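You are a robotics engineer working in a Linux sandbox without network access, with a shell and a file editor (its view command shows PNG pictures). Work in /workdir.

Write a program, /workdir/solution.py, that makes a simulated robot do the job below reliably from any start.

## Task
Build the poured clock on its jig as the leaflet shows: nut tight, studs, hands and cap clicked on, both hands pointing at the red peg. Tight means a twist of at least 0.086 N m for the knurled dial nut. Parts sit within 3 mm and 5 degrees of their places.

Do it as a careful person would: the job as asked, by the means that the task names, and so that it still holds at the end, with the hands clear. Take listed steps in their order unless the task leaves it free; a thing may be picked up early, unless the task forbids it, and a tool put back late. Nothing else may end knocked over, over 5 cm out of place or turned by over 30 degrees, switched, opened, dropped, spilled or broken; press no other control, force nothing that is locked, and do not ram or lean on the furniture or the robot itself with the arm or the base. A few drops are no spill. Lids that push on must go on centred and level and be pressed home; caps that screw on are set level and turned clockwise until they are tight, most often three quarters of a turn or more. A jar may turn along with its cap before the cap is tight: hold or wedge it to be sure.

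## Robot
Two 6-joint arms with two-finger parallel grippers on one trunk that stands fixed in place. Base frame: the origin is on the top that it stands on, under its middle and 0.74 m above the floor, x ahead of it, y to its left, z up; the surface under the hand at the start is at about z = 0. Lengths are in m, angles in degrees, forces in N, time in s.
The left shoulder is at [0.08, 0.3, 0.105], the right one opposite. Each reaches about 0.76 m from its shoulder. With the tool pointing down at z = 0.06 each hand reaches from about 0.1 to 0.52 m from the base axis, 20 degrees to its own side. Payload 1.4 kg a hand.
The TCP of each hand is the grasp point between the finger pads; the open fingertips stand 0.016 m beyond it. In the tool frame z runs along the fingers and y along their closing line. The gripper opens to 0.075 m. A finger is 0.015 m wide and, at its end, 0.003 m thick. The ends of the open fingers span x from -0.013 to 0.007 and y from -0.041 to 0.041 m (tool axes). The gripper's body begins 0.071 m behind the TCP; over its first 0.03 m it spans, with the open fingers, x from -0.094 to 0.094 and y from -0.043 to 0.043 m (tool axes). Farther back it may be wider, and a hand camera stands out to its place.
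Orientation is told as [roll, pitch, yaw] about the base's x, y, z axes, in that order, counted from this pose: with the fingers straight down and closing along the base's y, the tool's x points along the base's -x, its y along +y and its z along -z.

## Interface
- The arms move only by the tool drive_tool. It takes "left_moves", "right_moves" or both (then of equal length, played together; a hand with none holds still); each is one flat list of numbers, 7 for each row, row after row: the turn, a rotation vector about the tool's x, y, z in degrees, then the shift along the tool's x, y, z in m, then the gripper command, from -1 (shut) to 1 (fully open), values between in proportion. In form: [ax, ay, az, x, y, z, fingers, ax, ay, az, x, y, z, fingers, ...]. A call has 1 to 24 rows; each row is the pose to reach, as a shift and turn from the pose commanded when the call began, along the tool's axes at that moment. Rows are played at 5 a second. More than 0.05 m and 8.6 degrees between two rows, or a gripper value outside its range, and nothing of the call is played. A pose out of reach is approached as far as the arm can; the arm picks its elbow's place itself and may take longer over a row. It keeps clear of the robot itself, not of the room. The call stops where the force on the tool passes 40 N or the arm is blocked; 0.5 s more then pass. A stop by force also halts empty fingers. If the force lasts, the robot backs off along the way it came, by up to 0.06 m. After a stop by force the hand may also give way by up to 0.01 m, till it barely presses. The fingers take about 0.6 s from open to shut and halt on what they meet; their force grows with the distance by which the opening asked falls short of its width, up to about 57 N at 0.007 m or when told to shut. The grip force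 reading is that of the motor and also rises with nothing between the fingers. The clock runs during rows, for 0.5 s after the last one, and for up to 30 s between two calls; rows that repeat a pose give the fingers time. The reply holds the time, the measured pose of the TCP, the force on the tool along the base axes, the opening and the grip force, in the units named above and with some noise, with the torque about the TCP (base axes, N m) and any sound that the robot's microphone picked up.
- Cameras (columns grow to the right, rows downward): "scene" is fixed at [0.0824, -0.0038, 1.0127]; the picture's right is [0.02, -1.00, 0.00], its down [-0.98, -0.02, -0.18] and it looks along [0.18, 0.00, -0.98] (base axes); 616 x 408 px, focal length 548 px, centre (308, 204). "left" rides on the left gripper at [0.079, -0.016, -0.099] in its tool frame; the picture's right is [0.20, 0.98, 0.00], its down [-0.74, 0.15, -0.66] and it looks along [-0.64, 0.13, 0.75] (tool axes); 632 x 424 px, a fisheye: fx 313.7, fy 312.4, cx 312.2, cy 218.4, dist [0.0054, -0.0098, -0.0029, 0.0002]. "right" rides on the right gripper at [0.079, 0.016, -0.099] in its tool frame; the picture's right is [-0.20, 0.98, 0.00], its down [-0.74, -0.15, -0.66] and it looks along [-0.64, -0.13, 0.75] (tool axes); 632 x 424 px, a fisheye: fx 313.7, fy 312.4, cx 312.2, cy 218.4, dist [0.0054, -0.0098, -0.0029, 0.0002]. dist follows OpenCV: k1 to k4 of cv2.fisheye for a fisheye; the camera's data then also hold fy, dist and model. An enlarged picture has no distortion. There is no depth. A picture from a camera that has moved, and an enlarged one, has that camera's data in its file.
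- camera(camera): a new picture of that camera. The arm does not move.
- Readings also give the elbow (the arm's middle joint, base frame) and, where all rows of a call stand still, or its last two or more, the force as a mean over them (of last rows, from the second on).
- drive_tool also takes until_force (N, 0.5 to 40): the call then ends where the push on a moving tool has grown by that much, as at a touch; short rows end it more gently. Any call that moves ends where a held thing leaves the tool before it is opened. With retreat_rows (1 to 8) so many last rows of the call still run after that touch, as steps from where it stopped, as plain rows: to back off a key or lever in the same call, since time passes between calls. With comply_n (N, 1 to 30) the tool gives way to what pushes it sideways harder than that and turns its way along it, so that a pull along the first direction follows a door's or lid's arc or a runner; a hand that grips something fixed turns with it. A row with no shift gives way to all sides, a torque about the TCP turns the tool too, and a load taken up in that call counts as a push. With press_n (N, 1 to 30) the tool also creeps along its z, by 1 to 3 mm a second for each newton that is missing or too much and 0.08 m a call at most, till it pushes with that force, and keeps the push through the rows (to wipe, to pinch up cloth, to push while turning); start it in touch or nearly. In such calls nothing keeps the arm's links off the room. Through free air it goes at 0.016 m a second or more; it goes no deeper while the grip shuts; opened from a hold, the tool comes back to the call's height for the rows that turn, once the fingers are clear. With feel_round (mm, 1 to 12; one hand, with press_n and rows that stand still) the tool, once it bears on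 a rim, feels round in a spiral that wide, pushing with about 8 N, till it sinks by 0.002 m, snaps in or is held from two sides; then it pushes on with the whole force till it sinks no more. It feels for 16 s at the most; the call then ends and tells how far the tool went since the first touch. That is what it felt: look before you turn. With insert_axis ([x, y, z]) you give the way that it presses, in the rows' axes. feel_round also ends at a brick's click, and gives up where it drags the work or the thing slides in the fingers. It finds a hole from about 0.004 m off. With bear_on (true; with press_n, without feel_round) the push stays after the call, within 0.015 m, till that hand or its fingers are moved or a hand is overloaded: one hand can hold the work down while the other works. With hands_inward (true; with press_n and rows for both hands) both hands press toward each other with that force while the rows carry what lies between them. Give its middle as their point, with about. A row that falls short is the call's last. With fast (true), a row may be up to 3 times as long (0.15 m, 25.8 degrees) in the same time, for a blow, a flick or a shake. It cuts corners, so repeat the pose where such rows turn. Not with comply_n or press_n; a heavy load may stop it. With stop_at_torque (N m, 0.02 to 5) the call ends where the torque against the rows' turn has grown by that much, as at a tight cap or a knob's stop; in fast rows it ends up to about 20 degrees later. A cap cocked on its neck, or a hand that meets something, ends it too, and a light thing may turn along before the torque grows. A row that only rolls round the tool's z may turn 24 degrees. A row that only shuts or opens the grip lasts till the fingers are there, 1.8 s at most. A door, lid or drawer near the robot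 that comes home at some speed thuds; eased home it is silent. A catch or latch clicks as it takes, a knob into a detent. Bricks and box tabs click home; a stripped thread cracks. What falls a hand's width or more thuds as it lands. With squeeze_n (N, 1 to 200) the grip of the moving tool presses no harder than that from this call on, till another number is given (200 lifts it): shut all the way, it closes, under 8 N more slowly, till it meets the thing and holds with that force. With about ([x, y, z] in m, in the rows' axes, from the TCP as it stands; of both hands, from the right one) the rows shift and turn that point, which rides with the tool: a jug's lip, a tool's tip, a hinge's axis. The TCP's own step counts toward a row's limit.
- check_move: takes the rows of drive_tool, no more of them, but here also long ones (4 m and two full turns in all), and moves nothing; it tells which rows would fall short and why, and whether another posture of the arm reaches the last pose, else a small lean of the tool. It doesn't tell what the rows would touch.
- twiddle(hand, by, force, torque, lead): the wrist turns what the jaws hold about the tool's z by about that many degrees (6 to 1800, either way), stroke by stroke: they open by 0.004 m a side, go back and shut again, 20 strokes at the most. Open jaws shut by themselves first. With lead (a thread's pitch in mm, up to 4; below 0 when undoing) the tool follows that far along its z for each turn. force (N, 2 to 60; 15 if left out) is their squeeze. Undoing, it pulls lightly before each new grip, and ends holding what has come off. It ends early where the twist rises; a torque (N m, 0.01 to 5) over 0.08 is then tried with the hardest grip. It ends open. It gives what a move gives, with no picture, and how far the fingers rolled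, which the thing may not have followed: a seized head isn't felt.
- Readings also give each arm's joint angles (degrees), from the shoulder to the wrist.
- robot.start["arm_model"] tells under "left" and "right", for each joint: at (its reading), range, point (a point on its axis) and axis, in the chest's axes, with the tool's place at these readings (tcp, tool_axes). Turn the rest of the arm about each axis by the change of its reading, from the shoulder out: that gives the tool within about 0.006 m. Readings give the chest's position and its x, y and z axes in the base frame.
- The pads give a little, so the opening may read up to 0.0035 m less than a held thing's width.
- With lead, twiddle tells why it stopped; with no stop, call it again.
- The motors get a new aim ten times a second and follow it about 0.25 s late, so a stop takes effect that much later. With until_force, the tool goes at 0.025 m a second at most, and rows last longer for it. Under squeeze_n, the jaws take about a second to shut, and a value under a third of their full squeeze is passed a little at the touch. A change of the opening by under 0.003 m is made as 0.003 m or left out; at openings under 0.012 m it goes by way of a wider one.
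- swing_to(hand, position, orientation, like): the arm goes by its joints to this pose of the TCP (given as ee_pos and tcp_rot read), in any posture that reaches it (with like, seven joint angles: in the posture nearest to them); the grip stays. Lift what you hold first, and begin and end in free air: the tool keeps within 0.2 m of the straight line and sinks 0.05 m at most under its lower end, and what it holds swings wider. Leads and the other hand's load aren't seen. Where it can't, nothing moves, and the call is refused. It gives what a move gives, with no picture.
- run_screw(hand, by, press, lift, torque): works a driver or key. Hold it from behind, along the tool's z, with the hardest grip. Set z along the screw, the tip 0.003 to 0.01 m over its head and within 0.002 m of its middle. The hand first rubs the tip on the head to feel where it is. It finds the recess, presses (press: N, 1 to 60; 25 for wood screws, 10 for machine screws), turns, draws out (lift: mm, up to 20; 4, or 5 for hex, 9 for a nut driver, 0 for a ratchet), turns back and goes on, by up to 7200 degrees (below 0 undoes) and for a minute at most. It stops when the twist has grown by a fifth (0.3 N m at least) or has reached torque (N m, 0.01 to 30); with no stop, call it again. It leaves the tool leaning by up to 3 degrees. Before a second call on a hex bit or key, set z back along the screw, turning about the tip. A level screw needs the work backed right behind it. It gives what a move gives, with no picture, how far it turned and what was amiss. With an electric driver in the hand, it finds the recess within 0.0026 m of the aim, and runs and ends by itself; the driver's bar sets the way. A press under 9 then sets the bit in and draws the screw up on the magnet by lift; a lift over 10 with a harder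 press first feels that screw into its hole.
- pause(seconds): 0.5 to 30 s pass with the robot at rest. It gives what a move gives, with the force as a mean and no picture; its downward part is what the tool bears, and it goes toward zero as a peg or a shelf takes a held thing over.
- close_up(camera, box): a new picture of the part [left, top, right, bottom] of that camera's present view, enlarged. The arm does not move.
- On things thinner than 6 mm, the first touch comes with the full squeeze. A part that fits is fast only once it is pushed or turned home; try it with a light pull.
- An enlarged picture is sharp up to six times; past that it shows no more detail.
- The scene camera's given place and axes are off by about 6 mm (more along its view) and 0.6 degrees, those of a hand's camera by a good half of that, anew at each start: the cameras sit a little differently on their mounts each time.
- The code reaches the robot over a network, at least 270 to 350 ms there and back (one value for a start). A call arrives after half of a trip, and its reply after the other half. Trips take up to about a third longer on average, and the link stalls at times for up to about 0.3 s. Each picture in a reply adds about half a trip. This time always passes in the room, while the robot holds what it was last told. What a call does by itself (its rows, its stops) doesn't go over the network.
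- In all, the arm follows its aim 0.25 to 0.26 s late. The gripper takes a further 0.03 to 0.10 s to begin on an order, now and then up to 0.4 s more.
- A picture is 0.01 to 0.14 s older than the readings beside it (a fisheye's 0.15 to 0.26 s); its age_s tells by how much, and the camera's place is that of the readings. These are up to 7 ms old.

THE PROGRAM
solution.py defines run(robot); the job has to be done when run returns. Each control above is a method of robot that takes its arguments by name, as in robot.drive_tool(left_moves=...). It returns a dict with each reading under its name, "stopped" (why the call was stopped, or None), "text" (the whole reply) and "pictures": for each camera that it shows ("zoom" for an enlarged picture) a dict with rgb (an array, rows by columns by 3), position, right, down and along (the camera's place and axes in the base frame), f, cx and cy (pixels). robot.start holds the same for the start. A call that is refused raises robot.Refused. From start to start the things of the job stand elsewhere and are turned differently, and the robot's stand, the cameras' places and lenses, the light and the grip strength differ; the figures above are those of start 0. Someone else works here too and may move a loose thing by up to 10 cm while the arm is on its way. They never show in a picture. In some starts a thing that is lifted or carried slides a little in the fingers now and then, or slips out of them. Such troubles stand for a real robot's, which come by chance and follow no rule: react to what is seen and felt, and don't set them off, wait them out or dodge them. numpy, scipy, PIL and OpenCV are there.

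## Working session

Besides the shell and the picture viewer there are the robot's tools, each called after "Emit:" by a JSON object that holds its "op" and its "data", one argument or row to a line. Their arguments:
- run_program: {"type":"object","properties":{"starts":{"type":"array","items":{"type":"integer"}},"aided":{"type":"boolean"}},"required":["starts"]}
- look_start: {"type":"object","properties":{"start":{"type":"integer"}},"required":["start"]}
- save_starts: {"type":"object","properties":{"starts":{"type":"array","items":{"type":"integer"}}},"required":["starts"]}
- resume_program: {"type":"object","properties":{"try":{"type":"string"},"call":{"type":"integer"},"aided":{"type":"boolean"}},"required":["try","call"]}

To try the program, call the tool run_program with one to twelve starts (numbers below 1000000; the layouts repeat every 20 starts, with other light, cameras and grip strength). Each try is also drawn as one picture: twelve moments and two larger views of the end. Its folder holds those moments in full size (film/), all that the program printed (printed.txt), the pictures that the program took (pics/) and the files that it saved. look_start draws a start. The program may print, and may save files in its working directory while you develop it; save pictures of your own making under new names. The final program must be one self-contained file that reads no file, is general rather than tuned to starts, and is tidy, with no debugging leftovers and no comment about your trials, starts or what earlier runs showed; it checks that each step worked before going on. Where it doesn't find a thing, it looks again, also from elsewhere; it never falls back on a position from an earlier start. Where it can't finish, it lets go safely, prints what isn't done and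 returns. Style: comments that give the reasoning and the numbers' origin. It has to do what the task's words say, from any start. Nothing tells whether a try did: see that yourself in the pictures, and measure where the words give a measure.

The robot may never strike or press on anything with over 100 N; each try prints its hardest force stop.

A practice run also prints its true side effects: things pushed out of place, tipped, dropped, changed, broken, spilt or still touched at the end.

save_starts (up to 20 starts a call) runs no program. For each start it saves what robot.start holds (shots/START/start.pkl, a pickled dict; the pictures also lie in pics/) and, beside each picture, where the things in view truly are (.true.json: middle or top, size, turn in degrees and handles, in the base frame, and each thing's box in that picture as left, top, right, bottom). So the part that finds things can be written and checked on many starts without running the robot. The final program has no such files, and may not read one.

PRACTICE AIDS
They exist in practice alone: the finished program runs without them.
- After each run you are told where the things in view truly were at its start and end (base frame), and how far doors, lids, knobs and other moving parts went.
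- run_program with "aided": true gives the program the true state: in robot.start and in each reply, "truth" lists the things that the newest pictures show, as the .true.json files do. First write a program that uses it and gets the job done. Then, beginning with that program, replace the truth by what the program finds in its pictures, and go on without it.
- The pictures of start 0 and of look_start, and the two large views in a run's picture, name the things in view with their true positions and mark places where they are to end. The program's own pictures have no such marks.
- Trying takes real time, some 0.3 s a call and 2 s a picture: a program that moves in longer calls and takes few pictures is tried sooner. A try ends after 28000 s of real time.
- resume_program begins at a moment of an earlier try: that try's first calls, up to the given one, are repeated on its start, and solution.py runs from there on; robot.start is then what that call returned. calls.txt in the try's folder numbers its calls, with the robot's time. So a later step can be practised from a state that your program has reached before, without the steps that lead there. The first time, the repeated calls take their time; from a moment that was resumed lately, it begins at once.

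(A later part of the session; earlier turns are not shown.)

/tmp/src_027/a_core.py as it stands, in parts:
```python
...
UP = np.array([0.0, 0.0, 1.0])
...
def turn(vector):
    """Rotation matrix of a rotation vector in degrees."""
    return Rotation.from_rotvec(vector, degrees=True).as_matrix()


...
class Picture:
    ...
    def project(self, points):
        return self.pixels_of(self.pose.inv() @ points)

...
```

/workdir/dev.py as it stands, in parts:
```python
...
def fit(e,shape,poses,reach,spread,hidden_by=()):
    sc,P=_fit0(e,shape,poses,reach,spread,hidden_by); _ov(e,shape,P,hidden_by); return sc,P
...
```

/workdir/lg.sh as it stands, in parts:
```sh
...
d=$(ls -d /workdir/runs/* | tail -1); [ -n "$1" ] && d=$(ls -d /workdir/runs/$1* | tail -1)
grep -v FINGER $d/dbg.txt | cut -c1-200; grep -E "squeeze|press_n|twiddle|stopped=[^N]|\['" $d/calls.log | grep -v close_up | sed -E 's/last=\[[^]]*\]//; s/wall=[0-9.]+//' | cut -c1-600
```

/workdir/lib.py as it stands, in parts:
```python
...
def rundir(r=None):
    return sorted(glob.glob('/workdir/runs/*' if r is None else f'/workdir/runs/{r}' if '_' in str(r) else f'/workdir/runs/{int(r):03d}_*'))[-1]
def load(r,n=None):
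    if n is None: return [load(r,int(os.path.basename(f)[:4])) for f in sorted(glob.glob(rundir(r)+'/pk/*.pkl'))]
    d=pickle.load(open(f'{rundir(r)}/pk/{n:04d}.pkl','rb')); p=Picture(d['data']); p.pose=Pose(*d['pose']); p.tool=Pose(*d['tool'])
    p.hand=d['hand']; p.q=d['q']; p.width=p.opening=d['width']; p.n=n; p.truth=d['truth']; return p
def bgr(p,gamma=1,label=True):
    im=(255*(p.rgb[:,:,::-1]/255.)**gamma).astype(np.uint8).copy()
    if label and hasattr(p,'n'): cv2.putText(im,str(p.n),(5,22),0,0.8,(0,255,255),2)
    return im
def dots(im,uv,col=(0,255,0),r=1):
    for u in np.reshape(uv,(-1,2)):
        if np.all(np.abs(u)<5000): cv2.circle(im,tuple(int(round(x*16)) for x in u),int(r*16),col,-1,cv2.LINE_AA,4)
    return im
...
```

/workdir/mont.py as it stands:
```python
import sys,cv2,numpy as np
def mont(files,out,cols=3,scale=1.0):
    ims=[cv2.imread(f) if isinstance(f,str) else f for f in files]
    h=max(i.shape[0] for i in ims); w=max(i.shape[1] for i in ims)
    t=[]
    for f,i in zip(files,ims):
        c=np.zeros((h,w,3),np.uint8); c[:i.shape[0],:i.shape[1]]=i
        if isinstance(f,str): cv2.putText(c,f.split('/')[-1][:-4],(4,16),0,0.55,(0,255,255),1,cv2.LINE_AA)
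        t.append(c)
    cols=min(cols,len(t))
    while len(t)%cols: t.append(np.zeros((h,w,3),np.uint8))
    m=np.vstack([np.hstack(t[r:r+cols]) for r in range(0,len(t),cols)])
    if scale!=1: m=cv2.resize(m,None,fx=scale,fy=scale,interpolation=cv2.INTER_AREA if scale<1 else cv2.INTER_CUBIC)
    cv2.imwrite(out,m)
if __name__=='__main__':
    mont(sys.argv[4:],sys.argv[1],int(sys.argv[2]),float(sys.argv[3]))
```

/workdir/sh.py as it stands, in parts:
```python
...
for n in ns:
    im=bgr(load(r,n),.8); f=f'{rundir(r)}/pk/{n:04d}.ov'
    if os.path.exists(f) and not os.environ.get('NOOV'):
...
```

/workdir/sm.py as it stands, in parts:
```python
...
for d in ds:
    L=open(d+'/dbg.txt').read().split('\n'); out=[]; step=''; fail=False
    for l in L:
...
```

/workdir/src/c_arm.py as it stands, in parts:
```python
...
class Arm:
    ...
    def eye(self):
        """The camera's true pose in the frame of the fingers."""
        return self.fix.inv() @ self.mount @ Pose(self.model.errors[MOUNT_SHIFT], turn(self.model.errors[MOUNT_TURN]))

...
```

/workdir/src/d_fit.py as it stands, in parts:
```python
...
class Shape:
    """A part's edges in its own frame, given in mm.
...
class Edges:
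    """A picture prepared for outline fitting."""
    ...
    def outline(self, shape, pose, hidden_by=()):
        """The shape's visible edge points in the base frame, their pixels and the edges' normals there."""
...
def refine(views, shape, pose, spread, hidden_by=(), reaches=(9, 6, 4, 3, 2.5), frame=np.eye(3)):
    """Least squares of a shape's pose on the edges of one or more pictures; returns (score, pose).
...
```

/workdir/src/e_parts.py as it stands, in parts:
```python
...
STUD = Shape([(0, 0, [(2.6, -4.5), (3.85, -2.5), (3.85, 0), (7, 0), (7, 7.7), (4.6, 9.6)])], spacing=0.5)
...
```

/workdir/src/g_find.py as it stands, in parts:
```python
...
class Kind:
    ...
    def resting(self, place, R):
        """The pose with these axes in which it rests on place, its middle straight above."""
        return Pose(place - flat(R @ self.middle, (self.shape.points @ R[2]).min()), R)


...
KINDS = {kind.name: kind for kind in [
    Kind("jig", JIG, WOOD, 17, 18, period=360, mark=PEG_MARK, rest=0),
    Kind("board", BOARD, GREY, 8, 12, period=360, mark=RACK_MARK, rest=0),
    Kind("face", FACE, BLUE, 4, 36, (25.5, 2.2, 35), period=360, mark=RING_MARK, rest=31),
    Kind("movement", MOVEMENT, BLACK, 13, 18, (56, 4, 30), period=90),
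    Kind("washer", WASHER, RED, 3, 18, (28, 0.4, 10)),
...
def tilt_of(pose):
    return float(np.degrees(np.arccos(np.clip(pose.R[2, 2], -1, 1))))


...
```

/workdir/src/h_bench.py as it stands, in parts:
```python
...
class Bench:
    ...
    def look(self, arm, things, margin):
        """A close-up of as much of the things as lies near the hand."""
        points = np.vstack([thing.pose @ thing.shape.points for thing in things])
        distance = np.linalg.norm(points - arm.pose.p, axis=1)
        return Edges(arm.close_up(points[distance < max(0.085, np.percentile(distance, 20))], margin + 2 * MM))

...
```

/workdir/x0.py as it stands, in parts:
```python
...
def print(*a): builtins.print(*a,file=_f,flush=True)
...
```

Emit:
{"op": "run_program", "data": {
  "starts": [1,3,7,9,17,18]
}}

```text
start 1: the program ran to its end; ended at 2617 s after 1081 calls; force stops 0; side effects: ck mark2 is still touched; picture: runs/029_start1/film.png
truly, at the start (base frame, m): clock jig middle [0.312, -0.053, 0.023], turned -90.0 degrees; clock movement middle [0.323, -0.222, 0.036], turned -113.0 degrees; rubber washer middle [0.307, -0.303, 0.018], turned -90.0 degrees; poured clock face middle [0.328, 0.25, 0.034], turned -108.0 degrees; knurled dial nut middle [0.249, -0.406, 0.013], turned 7.0 degrees; hour stud middle [0.247, -0.208, 0.02], turned -90.0 degrees; hour stud middle [0.247, -0.25, 0.02], turned -90.0 degrees; hour stud middle [0.152, -0.271, 0.007], turned 89.0 degrees; hour stud middle [0.27, -0.341, 0.016], turned 59.0 degrees; short hour hand middle [0.391, -0.303, 0.02], turned -90.0 degrees; long minute hand middle [0.377, -0.358, 0.02], turned -90.0 degrees; centre cap middle [0.27, -0.443, 0.005], turned -121.0 degrees; clock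 parts board middle [0.327, -0.303, 0.011], turned -90.0 degrees; clock face board middle [0.328, 0.25, 0.016], turned -108.0 degrees; purple t-shirt middle [0.568, 0.347, 0.035], its own corners (two of the hem, then the upper outer ends) [[0.649, 0.342, 0.002], [0.573, 0.324, 0.001], [0.552, 0.445, 0.001], [0.629, 0.274, 0.003]], the middle of its top edge [0.476, 0.4, 0.002], 17% lying open; pair of blue shorts middle [0.583, -0.484, 0.034], its own corners (two of the hem, then the upper outer ends) [[0.629, -0.494, 0.001], [0.62, -0.365, 0.001], [0.516, -0.366, 0.006], [0.49, -0.514, 0.002]], the middle of its top edge [0.563, -0.408, 0.001], 18% lying open
truly, at the end (base frame, m): clock jig middle [0.312, -0.052, 0.023], turned -90.0 degrees; clock movement middle [0.313, -0.052, 0.045], turned 0.0 degrees; poured clock face middle [0.314, -0.051, 0.04], turned -90.0 degrees; knurled dial nut middle [0.313, -0.052, 0.047], turned 93.0 degrees; hour stud middle [0.254, -0.052, 0.046], turned -71.0 degrees; hour stud middle [0.374, -0.051, 0.046], turned -60.0 degrees; hour stud middle [0.315, -0.11, 0.062], turned 130.0 degrees; hour stud middle [0.313, 0.009, 0.046], turned 106.0 degrees; short hour hand middle [0.391, -0.303, 0.02], turned -90.0 degrees; long minute hand middle [0.377, -0.358, 0.02], turned -90.0 degrees; centre cap middle [0.27, -0.443, 0.005], turned -121.0 degrees; clock parts board middle [0.327, -0.303, 0.011], turned -90.0 degrees; clock face board middle [0.328, 0.25, 0.016], turned -108.0 degrees; clock leaflet middle [0.602, -0.021, 0.133], turned -89.0 degrees; purple t-shirt middle [0.568, 0.347, 0.035], its own corners (two of the hem, then the upper outer ends) [[0.649, 0.342, 0.002], [0.573, 0.324, 0.001], [0.552, 0.445, 0.001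], [0.629, 0.274, 0.003]], the middle of its top edge [0.476, 0.4, 0.002], 17% lying open

start 3: the program ran to its end; ended at 1405 s after 576 calls; force stops 0; side effects: none; picture: runs/029_start3/film.png
truly, at the start (base frame, m): clock jig middle [0.312, -0.003, 0.023], turned -90.0 degrees; clock movement middle [0.256, -0.409, 0.032], turned 171.0 degrees; rubber washer middle [0.307, -0.253, 0.018], turned -90.0 degrees; poured clock face middle [0.301, 0.237, 0.034], turned -102.0 degrees; knurled dial nut middle [0.252, -0.338, 0.013], turned -90.0 degrees; hour stud middle [0.285, -0.175, 0.016], turned -2.0 degrees; hour stud middle [0.247, -0.2, 0.02], turned -90.0 degrees; hour stud middle [0.247, -0.242, 0.02], turned -90.0 degrees; hour stud middle [0.247, -0.284, 0.02], turned -90.0 degrees; short hour hand middle [0.391, -0.253, 0.02], turned -90.0 degrees; long minute hand middle [0.377, -0.308, 0.02], turned -90.0 degrees; centre cap middle [0.318, -0.417, 0.006], turned 6.0 degrees; clock parts board middle [0.327, -0.253, 0.011], turned -90.0 degrees; clock face board middle [0.301, 0.237, 0.016], turned -102.0 degrees; purple t-shirt middle [0.568, 0.397, 0.035], its own corners (two of the hem, then the upper outer ends) [[0.649, 0.392, 0.002], [0.573, 0.374, 0.001], [0.552, 0.495, 0.001], [0.629, 0.324, 0.003]], the middle of its top edge [0.476, 0.45, 0.002], 17% lying open; pair of blue shorts middle [0.583, -0.434, 0.034], its own corners (two of the hem, then the upper outer ends) [[0.629, -0.444, 0.001], [0.62, -0.315, 0.001], [0.516, -0.316, 0.006], [0.49, -0.464, 0.002]], the middle of its top edge [0.563, -0.358, 0.001], 18% lying open
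truly, at the end (base frame, m): clock jig middle [0.312, -0.003, 0.023], turned -90.0 degrees; poured clock face middle [0.312, -0.003, 0.04], turned -91.0 degrees; knurled dial nut middle [0.312, -0.003, 0.047], turned -37.0 degrees; hour stud middle [0.311, -0.063, 0.046], turned 16.0 degrees; hour stud middle [0.252, -0.002, 0.046], turned -60.0 degrees; hour stud middle [0.312, 0.057, 0.046], turned -47.0 degrees; hour stud middle [0.372, -0.003, 0.046], turned -31.0 degrees; short hour hand middle [0.332, -0.004, 0.056], turned -92.0 degrees; long minute hand middle [0.343, -0.004, 0.064], turned -91.0 degrees; centre cap middle [0.312, -0.003, 0.073], turned 157.0 degrees; clock face board middle [0.301, 0.237, 0.016], turned -102.0 degrees; clock parts board middle [0.327, -0.253, 0.011], turned -90.0 degrees; purple t-shirt middle [0.568, 0.397, 0.035], its own corners (two of the hem, then the upper outer ends) [[0.649, 0.392, 0.002], [0.573, 0.374, 0.001], [0.552, 0.495, 0.001], [0.629, 0.324, 0.003]], the middle of its top edge [0.476, 0.45, 0.002], 17% lying open; pair of blue shorts middle [0.583, -0.434, 0.034], its own corners (two of the hem, then the upper outer ends) [[0.629, -0.444, 0.001], [0.62, -0.315, 0.001], [0.516, -0.316, 0.006], [0.49, -0.464, 0.002]], the middle of its top edge [0.563, -0.358, 0.001], 18% lying open

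start 7: the program ran to its end; ended at 2486 s after 943 calls; force stops 1, the hardest at 40 N; side effects: ck mark1 is still touched; picture: runs/029_start7/film.png
truly, at the start (base frame, m): clock jig middle [0.273, -0.054, 0.023], turned -108.0 degrees; clock movement middle [0.338, -0.199, 0.036], turned 5.0 degrees; rubber washer middle [0.307, -0.303, 0.018], turned -90.0 degrees; poured clock face middle [0.331, 0.251, 0.034], turned -105.0 degrees; knurled dial nut middle [0.252, -0.388, 0.013], turned -90.0 degrees; hour stud middle [0.247, -0.208, 0.02], turned -90.0 degrees; hour stud middle [0.162, -0.245, 0.007], turned 161.0 degrees; hour stud middle [0.247, -0.292, 0.02], turned -90.0 degrees; hour stud middle [0.15, -0.321, 0.007], turned 89.0 degrees; short hour hand middle [0.391, -0.303, 0.02], turned -90.0 degrees; long minute hand middle [0.377, -0.358, 0.02], turned -90.0 degrees; centre cap middle [0.29, -0.418, 0.014], turned 76.0 degrees; clock parts board middle [0.327, -0.303, 0.011], turned -90.0 degrees; clock face board middle [0.331, 0.251, 0.016], turned -105.0 degrees; purple t-shirt middle [0.568, 0.347, 0.035], its own corners (two of the hem, then the upper outer ends) [[0.649, 0.342, 0.002], [0.573, 0.324, 0.001], [0.552, 0.445, 0.001], [0.629, 0.274, 0.003]], the middle of its top edge [0.476, 0.4, 0.002], 17% lying open; pair of blue shorts middle [0.583, -0.484, 0.034], its own corners (two of the hem, then the upper outer ends) [[0.629, -0.494, 0.001], [0.62, -0.365, 0.001], [0.516, -0.366, 0.006], [0.49, -0.514, 0.002]], the middle of its top edge [0.563, -0.408, 0.001], 18% lying open
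truly, at the end (base frame, m): clock jig middle [0.273, -0.053, 0.023], turned -109.0 degrees; clock movement middle [0.274, -0.054, 0.045], turned 71.0 degrees; poured clock face middle [0.273, -0.053, 0.04], turned -109.0 degrees; knurled dial nut middle [0.274, -0.054, 0.047], turned -40.0 degrees; hour stud middle [0.293, 0.003, 0.046], turned -78.0 degrees; hour stud middle [0.21, -0.048, 0.061], turned -134.0 degrees; hour stud middle [0.33, -0.073, 0.046], turned -45.0 degrees; hour stud middle [0.15, -0.321, 0.007], turned 89.0 degrees; short hour hand middle [0.391, -0.303, 0.02], turned -90.0 degrees; long minute hand middle [0.377, -0.358, 0.02], turned -90.0 degrees; centre cap middle [0.29, -0.418, 0.014], turned 76.0 degrees; clock face board middle [0.331, 0.251, 0.016], turned -105.0 degrees; clock parts board middle [0.327, -0.303, 0.011], turned -90.0 degrees; purple t-shirt middle [0.568, 0.347, 0.035], its own corners (two of the hem, then the upper outer ends) [[0.649, 0.342, 0.002], [0.573, 0.324, 0.001], [0.552, 0.445, 0.001], [0.629, 0.274, 0.003]], the middle of its top edge [0.476, 0.4, 0.002], 17% lying open; clock leaflet middle [0.592, -0.018, 0.133], turned -92.0 degrees

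start 9: the program ran to its end; ended at 2060 s after 780 calls; force stops 2, the hardest at 46 N; side effects: none; picture: runs/029_start9/film.png
truly, at the start (base frame, m): clock jig middle [0.312, -0.003, 0.023], turned -90.0 degrees; clock movement middle [0.375, -0.154, 0.036], turned -73.0 degrees; rubber washer middle [0.307, -0.253, 0.018], turned -90.0 degrees; poured clock face middle [0.287, 0.26, 0.034], turned -77.0 degrees; knurled dial nut middle [0.227, -0.343, 0.013], turned 50.0 degrees; hour stud middle [0.247, -0.158, 0.02], turned -90.0 degrees; hour stud middle [0.247, -0.2, 0.02], turned -90.0 degrees; hour stud middle [0.145, -0.25, 0.007], turned -113.0 degrees; hour stud middle [0.277, -0.303, 0.016], turned -10.0 degrees; short hour hand middle [0.391, -0.253, 0.02], turned -90.0 degrees; long minute hand middle [0.377, -0.308, 0.02], turned -90.0 degrees; centre cap middle [0.32, -0.417, 0.005], turned 150.0 degrees; clock parts board middle [0.327, -0.253, 0.011], turned -90.0 degrees; clock face board middle [0.287, 0.26, 0.016], turned -77.0 degrees; purple t-shirt middle [0.568, 0.397, 0.035], its own corners (two of the hem, then the upper outer ends) [[0.649, 0.392, 0.002], [0.573, 0.374, 0.001], [0.552, 0.495, 0.001], [0.629, 0.324, 0.003]], the middle of its top edge [0.476, 0.45, 0.002], 17% lying open; pair of blue shorts middle [0.583, -0.434, 0.034], its own corners (two of the hem, then the upper outer ends) [[0.629, -0.444, 0.001], [0.62, -0.315, 0.001], [0.516, -0.316, 0.006], [0.49, -0.464, 0.002]], the middle of its top edge [0.563, -0.358, 0.001], 18% lying open
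truly, at the end (base frame, m): clock jig middle [0.312, -0.003, 0.023], turned -90.0 degrees; clock movement middle [0.279, -0.261, 0.047], turned -61.0 degrees; poured clock face middle [0.279, -0.26, 0.042], turned -152.0 degrees; knurled dial nut middle [0.279, -0.261, 0.048], turned 42.0 degrees; hour stud middle [0.25, -0.207, 0.048], turned -106.0 degrees; hour stud middle [0.307, -0.313, 0.047], turned -134.0 degrees; hour stud middle [0.213, -0.363, 0.007], turned 156.0 degrees; hour stud middle [0.331, -0.232, 0.053], turned -32.0 degrees; short hour hand middle [0.391, -0.253, 0.02], turned -90.0 degrees; long minute hand middle [0.377, -0.308, 0.02], turned -90.0 degrees; centre cap middle [0.32, -0.417, 0.005], turned 150.0 degrees; clock parts board middle [0.327, -0.253, 0.011], turned -90.0 degrees; clock face board middle [0.287, 0.26, 0.016], turned -77.0 degrees; purple t-shirt middle [0.568, 0.397, 0.035], its own corners (two of the hem, then the upper outer ends) [[0.649, 0.392, 0.002], [0.573, 0.374, 0.001], [0.552, 0.495, 0.001], [0.629, 0.324, 0.003]], the middle of its top edge [0.476, 0.45, 0.002], 17% lying open; pair of blue shorts middle [0.583, -0.434, 0.034], its own corners (two of the hem, then the upper outer ends) [[0.629, -0.444, 0.001], [0.62, -0.315, 0.001], [0.516, -0.316, 0.006], [0.49, -0.464, 0.002]], the middle of its top edge [0.563, -0.358, 0.001], 18% lying open

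start 17: the program ran to its end; ended at 2006 s after 773 calls; force stops 0; side effects: none; picture: runs/029_start17/film.png
truly, at the start (base frame, m): clock jig middle [0.312, -0.003, 0.023], turned -90.0 degrees; clock movement middle [0.365, -0.417, 0.032], turned -113.0 degrees; rubber washer middle [0.307, -0.253, 0.018], turned -90.0 degrees; poured clock face middle [0.283, 0.213, 0.034], turned -97.0 degrees; knurled dial nut middle [0.273, -0.324, 0.013], turned -132.0 degrees; hour stud middle [0.247, -0.158, 0.02], turned -90.0 degrees; hour stud middle [0.247, -0.2, 0.02], turned -90.0 degrees; hour stud middle [0.247, -0.242, 0.02], turned -90.0 degrees; hour stud middle [0.247, -0.284, 0.02], turned -90.0 degrees; short hour hand middle [0.391, -0.253, 0.02], turned -90.0 degrees; long minute hand middle [0.377, -0.308, 0.02], turned -90.0 degrees; centre cap middle [0.272, -0.405, 0.005], turned 56.0 degrees; clock parts board middle [0.327, -0.253, 0.011], turned -90.0 degrees; clock face board middle [0.283, 0.213, 0.016], turned -97.0 degrees; purple t-shirt middle [0.568, 0.397, 0.035], its own corners (two of the hem, then the upper outer ends) [[0.649, 0.392, 0.002], [0.573, 0.374, 0.001], [0.552, 0.495, 0.001], [0.629, 0.324, 0.003]], the middle of its top edge [0.476, 0.45, 0.002], 17% lying open; pair of blue shorts middle [0.583, -0.434, 0.034], its own corners (two of the hem, then the upper outer ends) [[0.629, -0.444, 0.001], [0.62, -0.315, 0.001], [0.516, -0.316, 0.006], [0.49, -0.464, 0.002]], the middle of its top edge [0.563, -0.358, 0.001], 18% lying open
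truly, at the end (base frame, m): clock jig middle [0.312, -0.003, 0.023], turned -90.0 degrees; clock movement middle [0.312, -0.003, 0.045], turned 0.0 degrees; poured clock face middle [0.312, -0.004, 0.04], turned -90.0 degrees; knurled dial nut middle [0.312, -0.003, 0.047], turned -108.0 degrees; hour stud middle [0.312, -0.064, 0.046], turned -89.0 degrees; hour stud middle [0.252, -0.004, 0.046], turned -57.0 degrees; hour stud middle [0.312, 0.056, 0.046], turned -43.0 degrees; hour stud middle [0.372, -0.004, 0.046], turned -32.0 degrees; short hour hand middle [0.331, -0.004, 0.056], turned -92.0 degrees; long minute hand middle [0.342, -0.004, 0.064], turned -91.0 degrees; centre cap middle [0.312, -0.003, 0.073], turned 159.0 degrees; clock parts board middle [0.327, -0.253, 0.011], turned -90.0 degrees; clock face board middle [0.283, 0.213, 0.016], turned -97.0 degrees; purple t-shirt middle [0.568, 0.397, 0.035], its own corners (two of the hem, then the upper outer ends) [[0.649, 0.392, 0.002], [0.573, 0.374, 0.001], [0.552, 0.495, 0.001], [0.629, 0.324, 0.003]], the middle of its top edge [0.476, 0.45, 0.002], 17% lying open; pair of blue shorts middle [0.583, -0.434, 0.034], its own corners (two of the hem, then the upper outer ends) [[0.629, -0.444, 0.001], [0.62, -0.315, 0.001], [0.516, -0.316, 0.006], [0.49, -0.464, 0.002]], the middle of its top edge [0.563, -0.358, 0.001], 18% lying open

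start 18: the program ran to its end; ended at 1422 s after 569 calls; force stops 0; side effects: none; picture: runs/029_start18/film.png
truly, at the start (base frame, m): clock jig middle [0.325, 0.024, 0.023], turned 93.0 degrees; clock movement middle [0.341, -0.175, 0.036], turned 22.0 degrees; rubber washer middle [0.309, -0.247, 0.018], turned -87.0 degrees; poured clock face middle [0.296, 0.265, 0.034], turned -76.0 degrees; knurled dial nut middle [0.244, -0.32, 0.013], turned 55.0 degrees; hour stud middle [0.244, -0.156, 0.02], turned -87.0 degrees; hour stud middle [0.272, -0.191, 0.016], turned 68.0 degrees; hour stud middle [0.249, -0.24, 0.02], turned -87.0 degrees; hour stud middle [0.251, -0.281, 0.02], turned -87.0 degrees; short hour hand middle [0.393, -0.242, 0.02], turned -87.0 degrees; long minute hand middle [0.382, -0.298, 0.02], turned -87.0 degrees; centre cap middle [0.319, -0.397, 0.005], turned 93.0 degrees; clock parts board middle [0.329, -0.246, 0.011], turned -87.0 degrees; clock face board middle [0.296, 0.265, 0.016], turned -76.0 degrees; purple t-shirt middle [0.568, 0.397, 0.035], its own corners (two of the hem, then the upper outer ends) [[0.649, 0.392, 0.002], [0.573, 0.374, 0.001], [0.552, 0.495, 0.001], [0.629, 0.324, 0.003]], the middle of its top edge [0.476, 0.45, 0.002], 17% lying open; pair of blue shorts middle [0.583, -0.434, 0.034], its own corners (two of the hem, then the upper outer ends) [[0.629, -0.444, 0.001], [0.62, -0.315, 0.001], [0.516, -0.316, 0.006], [0.49, -0.464, 0.002]], the middle of its top edge [0.563, -0.358, 0.001], 18% lying open
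truly, at the end (base frame, m): clock jig middle [0.325, 0.024, 0.023], turned 93.0 degrees; clock movement middle [0.325, 0.024, 0.045], turned 92.0 degrees; poured clock face middle [0.325, 0.023, 0.04], turned 92.0 degrees; knurled dial nut middle [0.325, 0.024, 0.047], turned -10.0 degrees; hour stud middle [0.322, 0.083, 0.046], turned -73.0 degrees; hour stud middle [0.385, 0.025, 0.046], turned 96.0 degrees; hour stud middle [0.327, -0.037, 0.046], turned -56.0 degrees; hour stud middle [0.265, 0.021, 0.046], turned -24.0 degrees; short hour hand middle [0.306, 0.023, 0.056], turned 94.0 degrees; long minute hand middle [0.295, 0.022, 0.064], turned 94.0 degrees; centre cap middle [0.325, 0.024, 0.073], turned -156.0 degrees; clock face board middle [0.296, 0.265, 0.016], turned -76.0 degrees; clock parts board middle [0.329, -0.246, 0.011], turned -87.0 degrees; purple t-shirt middle [0.568, 0.397, 0.035], its own corners (two of the hem, then the upper outer ends) [[0.649, 0.392, 0.002], [0.573, 0.374, 0.001], [0.552, 0.495, 0.001], [0.629, 0.324, 0.003]], the middle of its top edge [0.476, 0.45, 0.002], 17% lying open; pair of blue shorts middle [0.583, -0.434, 0.034], its own corners (two of the hem, then the upper outer ends) [[0.629, -0.444, 0.001], [0.62, -0.315, 0.001], [0.516, -0.316, 0.006], [0.49, -0.464, 0.002]], the middle of its top edge [0.563, -0.358, 0.001], 18% lying open
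```

```bash
cd /workdir && N=25 python3 sm.py -6
```

```text
029_start1 NOT DONE [1081]
 [151] face on the : LOST the seat of the face is not where it was
 [156] face on the : set down [ 1.1 0.2 -0.2] [ 1.9 -2.1 2.3]
 [592] stud 4 click: plan stud 5.71 (153,-271,23 y-26 l-12) 26.00 (316,-114,61 y-15 l-12)
 [608] stud 4 click: circled [-0.2 0.9 2.9] [0. 0. 3.2]
 [614] stud 4 click: circled [-2.7 0.1 2.8] [-1.7 -0.6 3. ]
 [620] stud 4 click: circled [-1.1 0.4 2.7] [-2.3 -1.6 0.9]
 [625] stud 4 click: circled [-1.7 0.3 3. ] [6.3 1.4 7.5]
 [626] stud 4 click: LOST the stud does not go onto its seat
 [632] stud 4 click: set down [-0.8 0. 2.4] [-1.1 0.4 5.3]
 [717] stud 4 click: spot stud 0.33 [ 246.4 -249.2 17.5] 0.00 [-0. 0.3 0. ]
 [736] stud 4 click: pressed 11.00 [-1.4 -0.1 21.6] [-0. 0.4 -0.6] 0
 [746] stud 4 click: pressed 8.50 [-0.6 0. 22.1] [-1.7 -1. -0.9] 0
 [758] stud 4 click: pressed 11.00 [-1.7 -0.3 24.4] [ 0.1 -0.3 -1.4] 0
 [769] stud 4 click: pressed 9.75 [-2. -0.1 21.3] [-0.2 0.4 -0.9] 0
 [770] stud 4 click: LOST the stud does not go onto its seat
 [777] stud 4 click: set down [-1.1 -0.1 -0.5] [-0.5 -0.8 3.9]
 [859] stud 4 click: miss [-1.7 -0.7 -0.5]
 [861] stud 4 click: spot stud 0.28 [ 248.4 -206.1 17.5] 0.00 [2.3 1.3 0. ]
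 [863] stud 4 click: hold stud 0.30 [ 0.1 -0.1 0.1] [ 0.2 -0.8 -0. ]
 [863] stud 4 click: NOTE slid stud 0.44 [-1.3 -0. -1.7] [ 0.6 12.4 0. ]
 [877] stud 4 click: pressed 13.50 [-3.9 -3.7 20.6] [ 3.8 2.5 -4.2] 0
 [879] stud 4 click: hold stud 0.16 [-0. -0.2 0. ] [1. 0.3 0. ]
 [879] stud 4 click: NOTE slid stud 0.34 [ 1.2 -0.2 2.4] [ 0.3 -11.8 -0. ]
 [881] stud 4 click: hold stud 0.35 [-0. -0.2 0. ] [ 0.4 0.1 -0. ]
 [889] stud 4 click: pressed 9.75 [-3.6 -1.4 23. ] [-0.4 -1. -0.7] 0
029_start17 DONE [773]
 [149] face on the : hold face 0.41 [-0.2 0. -0.2] [ 0.8 -0.3 0.9]
 [151] face on the : hold face 0.36 [-0.3 -0.1 -0.2] [0.2 0.1 0.1]
 [154] face on the : hold face 0.36 [-0.2 0. -0.2] [ 1.1 -0.1 0.3]
 [156] face on the : hold face 0.37 [-0.1 -0. -0. ] [ 0.4 -0.1 0.2]
 [156] face on the : LOST the seat of the face is not where it was
 [161] face on the : set down [ 4.7 -1.8 1.8] [-2.6 0.4 1.2]
 [243] face on the : miss [2.5 0.3 0.6]
 [445] stud 2 click: circled [ 0.5 -0.6 0.5] [0.7 3.3 1.6]
 [545] hour hand cl: circled [-0.6 0.6 -0.1] [2.2 1.1 1.3]
 [584] minute hand : circled [-0.3 0.6 4.8] [-0.8 -0.4 8.2]
 [594] minute hand : circled [-0.3 -0. 4.6] [-2. -3. 6.7]
 [603] minute hand : circled [ 0. -0.4 4.5] [ 0.8 0.5 11.6]
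 [612] minute hand : circled [-0.4 -1.2 7.9] [-3.7 -3.9 19.4]
 [613] minute hand : LOST the minute hand does not go onto its seat
 [618] minute hand : set down [ 0.1 -0.3 0.4] [0.8 2.2 5.3]
 [694] minute hand : spot minute hand -0.03 [314.3 3.9 43. ] 0.00 [0.9 3.1 0. ]
 [697] minute hand : spot minute hand 0.55 [131.5 -38.3 0. ] 0.00 [-7. -6.4 0. ]
 [720] minute hand : circled [ 0.3 -1.5 5.4] [0.2 1.8 8.6]
029_start18 DONE [569]
 [135] face on the : plan face inf
 [153] face on the : set down [-1.3 1.1 0.2] [-2.8 1.5 -1.6]
 [187] face on the : spot face 0.33 [324.7 25.7 38. ] 0.00 [0.7 1.6 0. ]
 [219] nut on the s: circled [ 0.3 -0.2 0.8] [0.5 0.2 0.7]
 [470] hour hand cl: plan hour hand 2.51 (372,-241,36 y-42 l16) 27.00 (326,23,72 y139 l16)
 [505] minute hand : plan minute hand 2.96 (351,-299,36 y-42 l16) 27.00 (326,23,79 y139 l16)
029_start3 DONE [576]
 [193] nut on the s: circled [0.3 0.1 0.5] [ 0.1 0. -0.7]
 [491] minute hand : circled [-0.8 -0.6 5.5] [-4.1 -4.1 11. ]
 [510] cap clicked : spot cap 0.86 [ 319. -420.9 6.1] 90.00 [ 1.1 -1.9 6.1]
 [524] cap clicked : plan cap 10.68 (319,-409,17 y-90 l40) 24.20 (252,-438,17 y-75 l-32)
 [532] cap clicked : spot cap 0.45 [ 318.5 -423.5 6.1] 90.00 [-1.2 -2.7 0. ]
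 [534] cap clicked : hold cap 0.17 [-0. -0.1 -0. ] [ 0. -0.1 -0. ]
 [534] cap clicked : NOTE slid cap 0.97 [ 0. -0.1 2.2] [-0. -5.9 0.2]
 [537] cap clicked : set down [-0. -0.5 0. ] [-1.9 2.1 1.1]
029_start7 NOT DONE [942]
 [115] washer on th: LOST the washer is not in the fingers
 [491] stud 3 click: circled [-0.8 -0.7 2.4] [1. 1.2 8.9]
 [497] stud 3 click: circled [-0.5 -0.6 2.3] [-1.3 -1.1 3.1]
 [502] stud 3 click: circled [-0.7 -0.5 2.5] [1.5 2.5 5.9]
 [508] stud 3 click: circled [-0.5 -0.6 2.3] [1. 1.8 6.7]
 [509] stud 3 click: LOST the stud does not go onto its seat
 [515] stud 3 click: set down [-1.1 0.6 1.9] [-1.1 -2.1 13.2]
 [604] stud 3 click: spot stud 0.45 [ 247.6 -249.3 17.5] 0.00 [ 0.4 -0.3 0. ]
 [621] stud 3 click: pressed 11.00 [-1.9 -1.5 23.4] [ 0.1 -0.2 -1.8] 0
 [633] stud 3 click: pressed 11.00 [-1.9 -2.9 24.1] [-0.4 -0.5 -2.3] 0
 [635] stud 3 click: hold stud 0.23 [-0. -0.2 0.1] [ 0.3 -0.1 0. ]
 [635] stud 3 click: NOTE slid stud 0.42 [-0.7 0. -0.1] [0.2 6.6 0. ]
 [645] stud 3 click: pressed 11.00 [-3. -4.1 21.2] [-0. -1.1 -2.6] 0
 [647] stud 3 click: hold stud 0.19 [ 0.2 -0.1 0.2] [ 0.6 0.6 -0. ]
 [647] stud 3 click: NOTE slid stud 0.44 [-0.3 -0.1 0.9] [-0.3 1.3 0. ]
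 [656] stud 3 click: pressed 9.75 [-3.1 -5.6 21.6] [-0.3 -0.9 -2.3] 0
 [657] stud 3 click: LOST the stud does not go onto its seat
 [668] stud 3 click: set down [ 0.3 -0.3 -0.7] [-1.4 -2.1 -0.4]
 [750] stud 3 click: spot stud 0.53 [ 246.9 -206.8 17.5] 0.00 [ 0.4 -0.4 0. ]
 [754] stud 3 click: spot stud 0.41 [ 249.6 -206.5 17.5] 0.00 [ 2.6 0.5 -0. ]
 [756] stud 3 click: hold stud 0.31 [ 0.1 -0.1 0.1] [0.3 0. 0. ]
 [759] stud 3 click: hold stud 0.28 [-0. -0.1 -0. ] [ 0.3 0.1 -0. ]
 [768] stud 3 click: pressed 9.75 [-1. -2.8 21.2] [-0.5 0.4 -1.3] 0
 [770] stud 3 click: hold stud 0.37 [ 0. -0.2 0.1] [ 0.2 -0.2 0. ]
 [780] stud 3 click: pressed 11.00 [-2.1 -3. 22.7] [-0.3 -0.8 -2.2] 0
029_start9 NOT DONE [780]
 [110] washer on th: spot washer 0.38 [ 308.3 -252.1 16. ] 0.00 [ 0.8 -1. 0. ]
 [149] face on the : circled [0. 0.5 0.2] [ 1.2 -2.7 -0.9]
 [150] face on the : line up 0.35 [306.7 -3.1 38. ] [ -4.7 -2.9 -17.2] [-0.1 0.2 0.5]
 [152] face on the : line up 0.34 [308.9 0.9 38. ] [ 0.9 3.8 -17.6] [0.1 0.3 0.5]
 [339] stud 2 click: spot stud 0.50 [ 279.3 -301.8 13.5] 0.00 [ 1.4 -0.9 -0. ]
 [341] stud 2 click: hold stud 0.39 [-0. 0.1 -0. ] [-0.2 0.1 0. ]
 [344] stud 2 click: hold stud 0.39 [0. 0.1 0. ] [ 0.4 0.2 -0. ]
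 [346] stud 2 click: hold stud 0.40 [-0. -0. -0.] [ 0.1 -0.1 -0. ]
 [346] stud 2 click: NOTE slid stud 0.53 [ 0.5 -0.3 -0.3] [ 1. -5.7 -0. ]
 [360] stud 2 click: pressed 16.00 [-0.6 0.3 21.4] [-1. -0.4 -1. ] 0
 [362] stud 2 click: NOTE slid stud 0.57 [-0.5 0. 0.5] [0.9 4.8 0. ]
 [378] stud 2 click: pressed 13.50 [-1.1 -2.2 21.2] [-1.2 -1.5 -0. ] 0
 [391] stud 2 click: pressed 12.25 [-0.8 -0.1 21.2] [-0.3 -1.4 0.1] 0
 [409] stud 2 click: pressed 13.50 [-0.9 -0.6 22.2] [-0.8 -1.8 0.2] 0
 [410] stud 2 click: LOST the stud does not go onto its seat
 [416] stud 2 click: set down [-0.5 0.8 1.4] [-0.7 -1.5 9.2]
 [564] stud 4 click: spot stud 0.61 [ 151.1 -250.7 7. ] 90.00 [ 5.9 -2.9 2.5]
 [571] stud 4 click: plan stud inf
 [578] stud 4 click: spot stud 0.42 [ 151.1 -251.1 7. ] 90.00 [-0.1 -0.4 0. ]
 [585] stud 4 click: set down [-1.5 -0. 4.3] [ 4.6 0.4 11.1]
 [592] stud 4 click: spot stud 0.21 [ 241.4 -333.2 24.6] 180.00 [-9.8 7.3 3.8]
 [595] stud 4 click: spot stud 0.54 [249.1 -2.2 47.5] 0.00 [-2.3 -1.8 -0. ]
 [601] stud 4 click: spot stud 0.52 [249. -3.5 47.5] 0.00 [-0.1 -1.2 0. ]
 [605] stud 4 click: spot stud 0.54 [248.3 -3.7 47.5] 0.00 [-0.6 -0.2 0. ]
 [607] stud 4 click: hold stud 0.29 [-0.1 0.3 -0.2] [-0.3 -0.5 -0. ]
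```

```bash
cd /workdir && cat > sh2.py <<'E'
import sys
from lib import *
# sh2.py cols scale run:n,n,.. run:n,..
ims=[]
for a in sys.argv[3:]:
    r,ns=a.split(':'); r=r.replace('s','_start')
    for n in map(int,ns.split(',')):
        while not os.path.exists(f'{rundir(r)}/pk/{n:04d}.pkl'): n+=1
        im=bgr(load(r,n),.8); f=f'{rundir(r)}/pk/{n:04d}.ov'
        if os.path.exists(f) and not os.environ.get('NOOV'):
            for i,uv in enumerate(pickle.load(open(f,'rb'))): dots(im,uv,[(0,255,0),(255,0,255),(0,128,255),(255,255,0)][i%4])
        ims.append(im)
mont(ims,'v/a.png',int(sys.argv[1]),float(sys.argv[2]))
E
cat > lg.py <<'E'
import sys,re
# lg.py 029s1 a b [c]: notes (c: calls) between two call numbers
d='/workdir/runs/'+sys.argv[1].replace('s','_start'); a,b=int(sys.argv[2]),int(sys.argv[3])
for l in open(d+('/calls.log' if len(sys.argv)>4 else '/dbg.txt')):
    m=re.match(r'\[?(\d+)',l)
    if m and a<=int(m[1])<=b and 'CHECK' not in l and 'close_up' not in l:
        l=re.sub(r'drive_tool \{[^}]*\} . rows=|last=\[[^]]*\]| t=[\d.]+ wall=[\d.]+|stopped=None|T=\[[^]]*\]','',l); print(re.sub(r'\s+',' ',l).replace('[ ','[')[:150])
E
python3 lg.py 029s1 588 608; python3 lg.py 029s9 330 346; python3 sh2.py 5 0.4 029s1:590,595,599,604,710,717 029s7:474,478,482,487 029s9:331,335,339,341,346,362,564,578,592,595
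```

```text
[592] plan stud 5.71 (153,-271,23 y-26 l-12) 26.00 (316,-114,61 y-15 l-12) 
[595] spot stud 0.83 [150.7 -269.6 4.5] 0.00 [0.1 0.5 0. ] 
[597] miss [0.3 0.4 0.2] 
[598] width 12.40 
[599] spot stud 0.62 [151.3 -269.2 4.5] 0.00 [0.5 0.2 -0. ] 
[601] hold stud 0.63 [-0.3 0.3 -0.1] [0.8 -0.8 0. ] 
[604] hold stud 0.65 [-0. 0.3 -0.1] [0.7 0.3 0. ] 
[604] line up 0.91 [311.4 -111.9 43. ] [-1. 0.5 -9.8] [-0.6 -0.1 -0.2] 
[606] sink 1.00 [-1. 0.4 2.9] [-2.4 -1.2 1.6] 
[608] circled [-0.2 0.9 2.9] [0. 0. 3.2] 
[332] plan stud 0.11 (275,-302,32 y-0 l16) 26.00 (313,57,62 y45 l16) 
[335] spot stud 0.75 [277.9 -302.1 13.5] 0.00 [0.3 0.4 0. ] 
[337] miss [0.4 0.2 -0.4] 
[338] width 13.20 
[339] spot stud 0.50 [279.3 -301.8 13.5] 0.00 [1.4 -0.9 -0. ] 
[341] hold stud 0.39 [-0. 0.1 -0. ] [-0.2 0.1 0. ] 
[344] hold stud 0.39 [0. 0.1 0. ] [0.4 0.2 -0. ] 
[344] line up 0.83 [312.6 59.5 43. ] [-1.6 1.5 -7.4] [0.2 -0.7 0.1] 
[346] hold stud 0.40 [-0. -0. -0.] [0.1 -0.1 -0. ] 
[346] NOTE slid stud 0.53 [0.5 -0.3 -0.3] [1. -5.7 -0. ] 
[346] line up 0.83 [313.1 59. 43. ] [1.3 0.6 -7. ] [-4.7 3.5 -0. ] 
```

View /workdir/v/a.png

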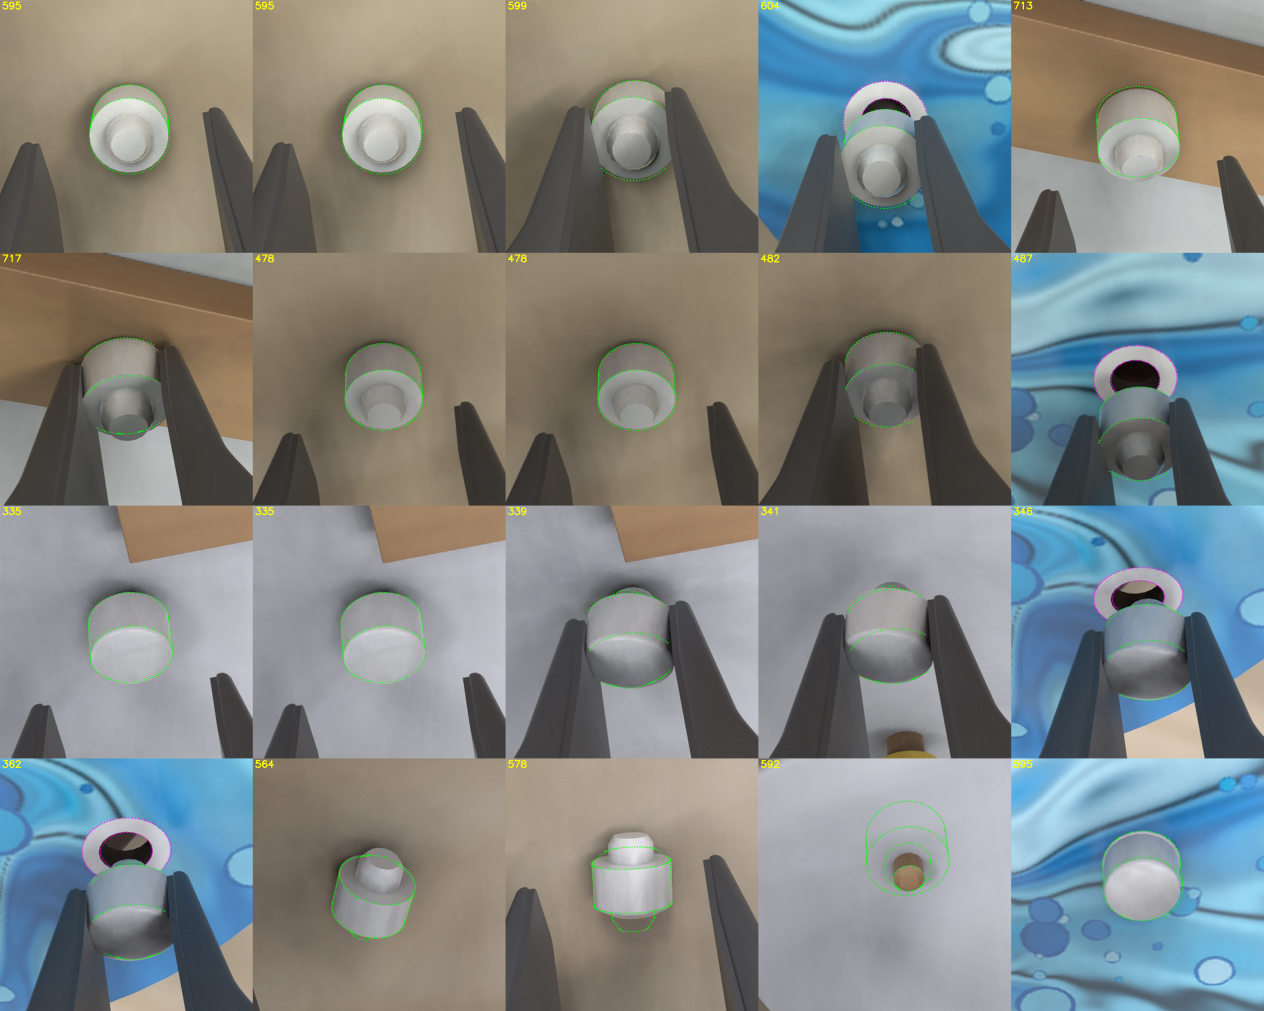

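```bash
cd /workdir && cat > t21.py <<'E'
from lib import *
K=KINDS['stud']; ims=[]
for r,n,xy,z,Rs in [('029_start1',595,(.151,-.2696),0,[turn([0,180,0])]),('029_start1',713,(.2464,-.2495),.0175,[turn([0,180,0])]),('029_start7',478,(.162,-.245),0,[turn([0,180,0])]),
    ('029_start9',578,(.146,-.250),0,[turn(UP*y)@turn([0,90,0]) for y in range(-130,-95,5)]),('029_start9',564,(.146,-.250),0,[turn(UP*y)@turn([0,90,0]) for y in range(-130,-95,5)]),('029_start9',335,(.278,-.302),.009,[np.eye(3)])]:
    p=load(r,n); e=Edges(p); sc,P=fit(e,STUD,[K.resting(np.r_[xy,z],R) for R in Rs],.008,[3,3,5,3,3,0.5]); print(n,round(sc,2),P.p*1000,round(tilt_of(P),1))
    im=bgr(p,1); c=p.project(P@K.middle).astype(int); uv=e.outline(STUD,P)[1]
    im=im[c[1]-150:c[1]+150,c[0]-150:c[0]+150].astype(float); im=np.clip((im-im.min())/(im.max()-im.min())*255,0,255).astype(np.uint8); im=cv2.resize(im,None,fx=1.4,fy=1.4,interpolation=cv2.INTER_CUBIC)
    ims.append(dots(im,(uv[::2]-c+150.5)*1.4-.5,(0,0,255)))
mont(ims,'v/a.png',3,1)
E
python3 t21.py
```

```text
595 0.73 [ 151.23 -270.2     9.52] 179.9
713 0.69 [ 245.58 -249.25   26.22] 176.1
478 0.71 [ 161.52 -243.77   10.  ] 179.7
578 0.35 [ 147.19 -246.64    7.08] 91.1
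564 0.21 [ 148.94 -245.85    7.08] 87.9
335 0.85 [ 277.36 -302.06   14.16] 1.0
```

View /workdir/v/a.png

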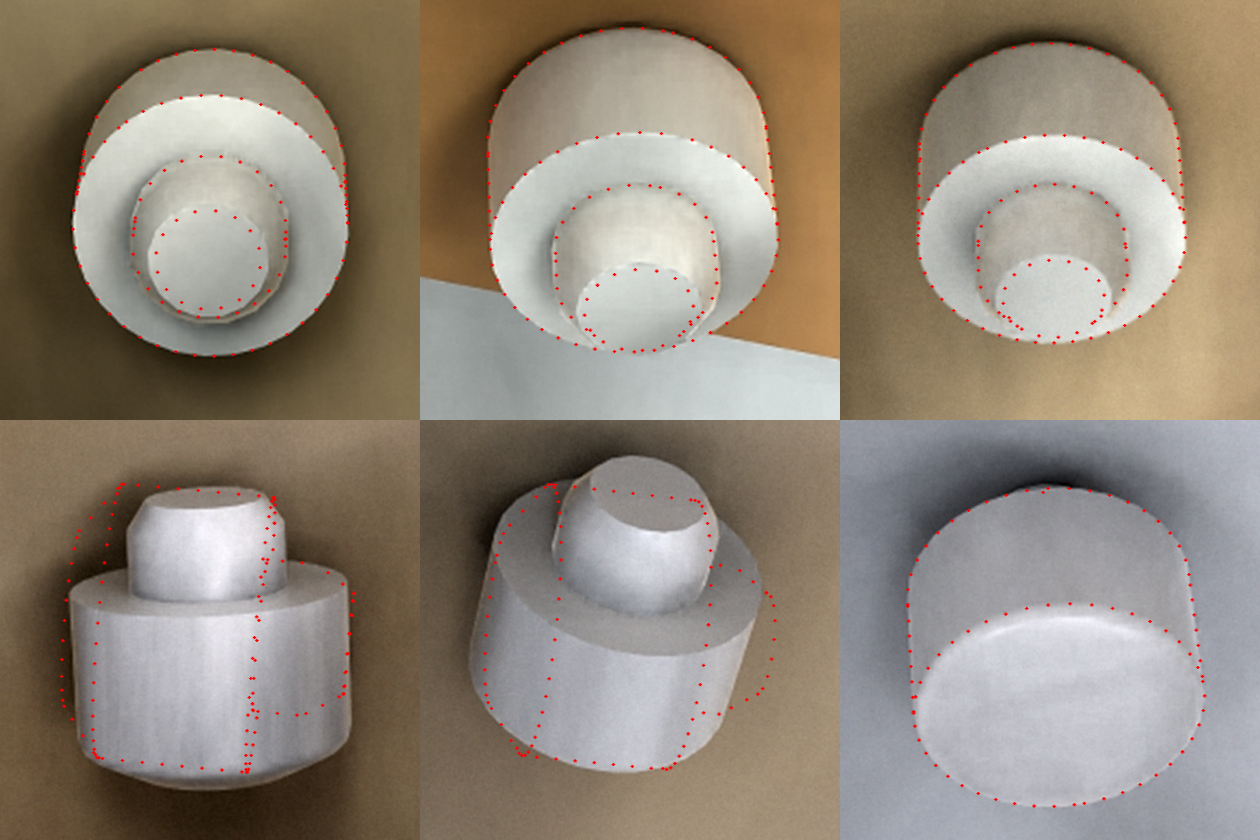

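```bash
cd /workdir && cat > t21.py <<'E'
from lib import *
from scipy.optimize import minimize
K=KINDS['stud']; ims=[]; D=[]
L=[turn(UP*y)@turn([0,90,0]) for y in range(-50,-5,5)]
for r,n,xy,z,Rs in [('029_start1',595,(.151,-.2696),0,[turn([0,180,0])]),('029_start7',478,(.162,-.245),0,[turn([0,180,0])]),
    ('029_start9',578,(.146,-.250),0,L),('029_start9',564,(.146,-.250),0,L),('029_start9',335,(.278,-.302),.009,[np.eye(3)]),('029_start9',339,(.278,-.302),.009,[np.eye(3)]),('029_start9',341,(.279,-.302),.023,[np.eye(3)]),('027_start0',488,(.275,-.307),.009,[turn(UP*y)@turn([0,90,0]) for y in range(-60,-20,5)])]:
    p=load(r,n); e=Edges(p); sc,P=fit(e,STUD,[K.resting(np.r_[xy,z],R) for R in Rs],.008,[3,3,5,3,3,0.7]); D.append((p,e,P)); print(n,round(sc,2),P.p*1000,round(tilt_of(P),1))
def shp(v): return Shape([(0,0,[(v[0],-v[1]),(v[2],-v[3]),(v[2],0),(v[4],0),(v[4],v[5]),(v[6],v[7]),(v[8],v[9])])],spacing=.5)
def f(v):
    s=shp(v); return -np.mean([refine([e],s,P,[2,2,2,1,1,.7],reaches=(4,2.5))[0] for p,e,P in D])
v=np.array([2.95,4.7,4,3,7,7.7,5.5,9,2.5,10]); b=f(v)
for st in (.3,.15,.08):
    for i in range(10):
        for sg in (1,-1):
            while True:
                w=v.copy(); w[i]+=sg*st; c=f(w)
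                if c<b-.001: v,b=w,c
                else: break
print(v,b); s=shp(v)
for p,e,P in D:
    sc,P=refine([e],s,P,[2,2,2,1,1,.7]); print(round(sc,2),P.p*1000,round(tilt_of(P),1))
    im=bgr(p,1); c=p.project(P@K.middle).astype(int); uv=e.outline(s,P)[1]
    im=im[c[1]-150:c[1]+150,c[0]-150:c[0]+150].astype(float); im=np.clip((im-im.min())/(im.max()-im.min())*255,0,255).astype(np.uint8)
    ims.append(dots(im,(uv[::2]-c+150),(0,0,255)))
mont(ims,'v/a.png',4,1)
E
python3 t21.py
```

```text
595 0.73 [ 151.22 -270.2     9.52] 179.8
478 0.71 [ 161.47 -243.75   10.06] 179.7
578 0.69 [ 143.72 -247.96    7.51] 91.8
564 0.64 [ 143.32 -247.53    7.73] 91.4
335 0.85 [ 277.23 -302.04   14.3 ] 1.0
339 0.54 [ 279.35 -301.74   13.47] 1.1
341 0.47 [ 279.21 -300.48   27.1 ] 3.7
488 0.68 [ 274.66 -305.42   15.64] 92.5
[3.03 4.4  4.   3.3  7.   7.7  5.5  9.   1.6  9.85] -0.7596330310762304
0.85 [ 151.24 -270.22    9.44] 179.8
0.86 [ 161.42 -243.72   10.13] 179.8
0.8 [ 143.65 -247.9     8.  ] 91.8
0.83 [ 143.09 -247.51    8.03] 91.3
0.88 [ 277.11 -302.02   14.42] 1.1
0.71 [ 279.43 -301.7    13.4 ] 1.6
0.69 [ 279.25 -300.19   27.08] 4.6
0.69 [ 274.45 -305.61   15.77] 93.0
```

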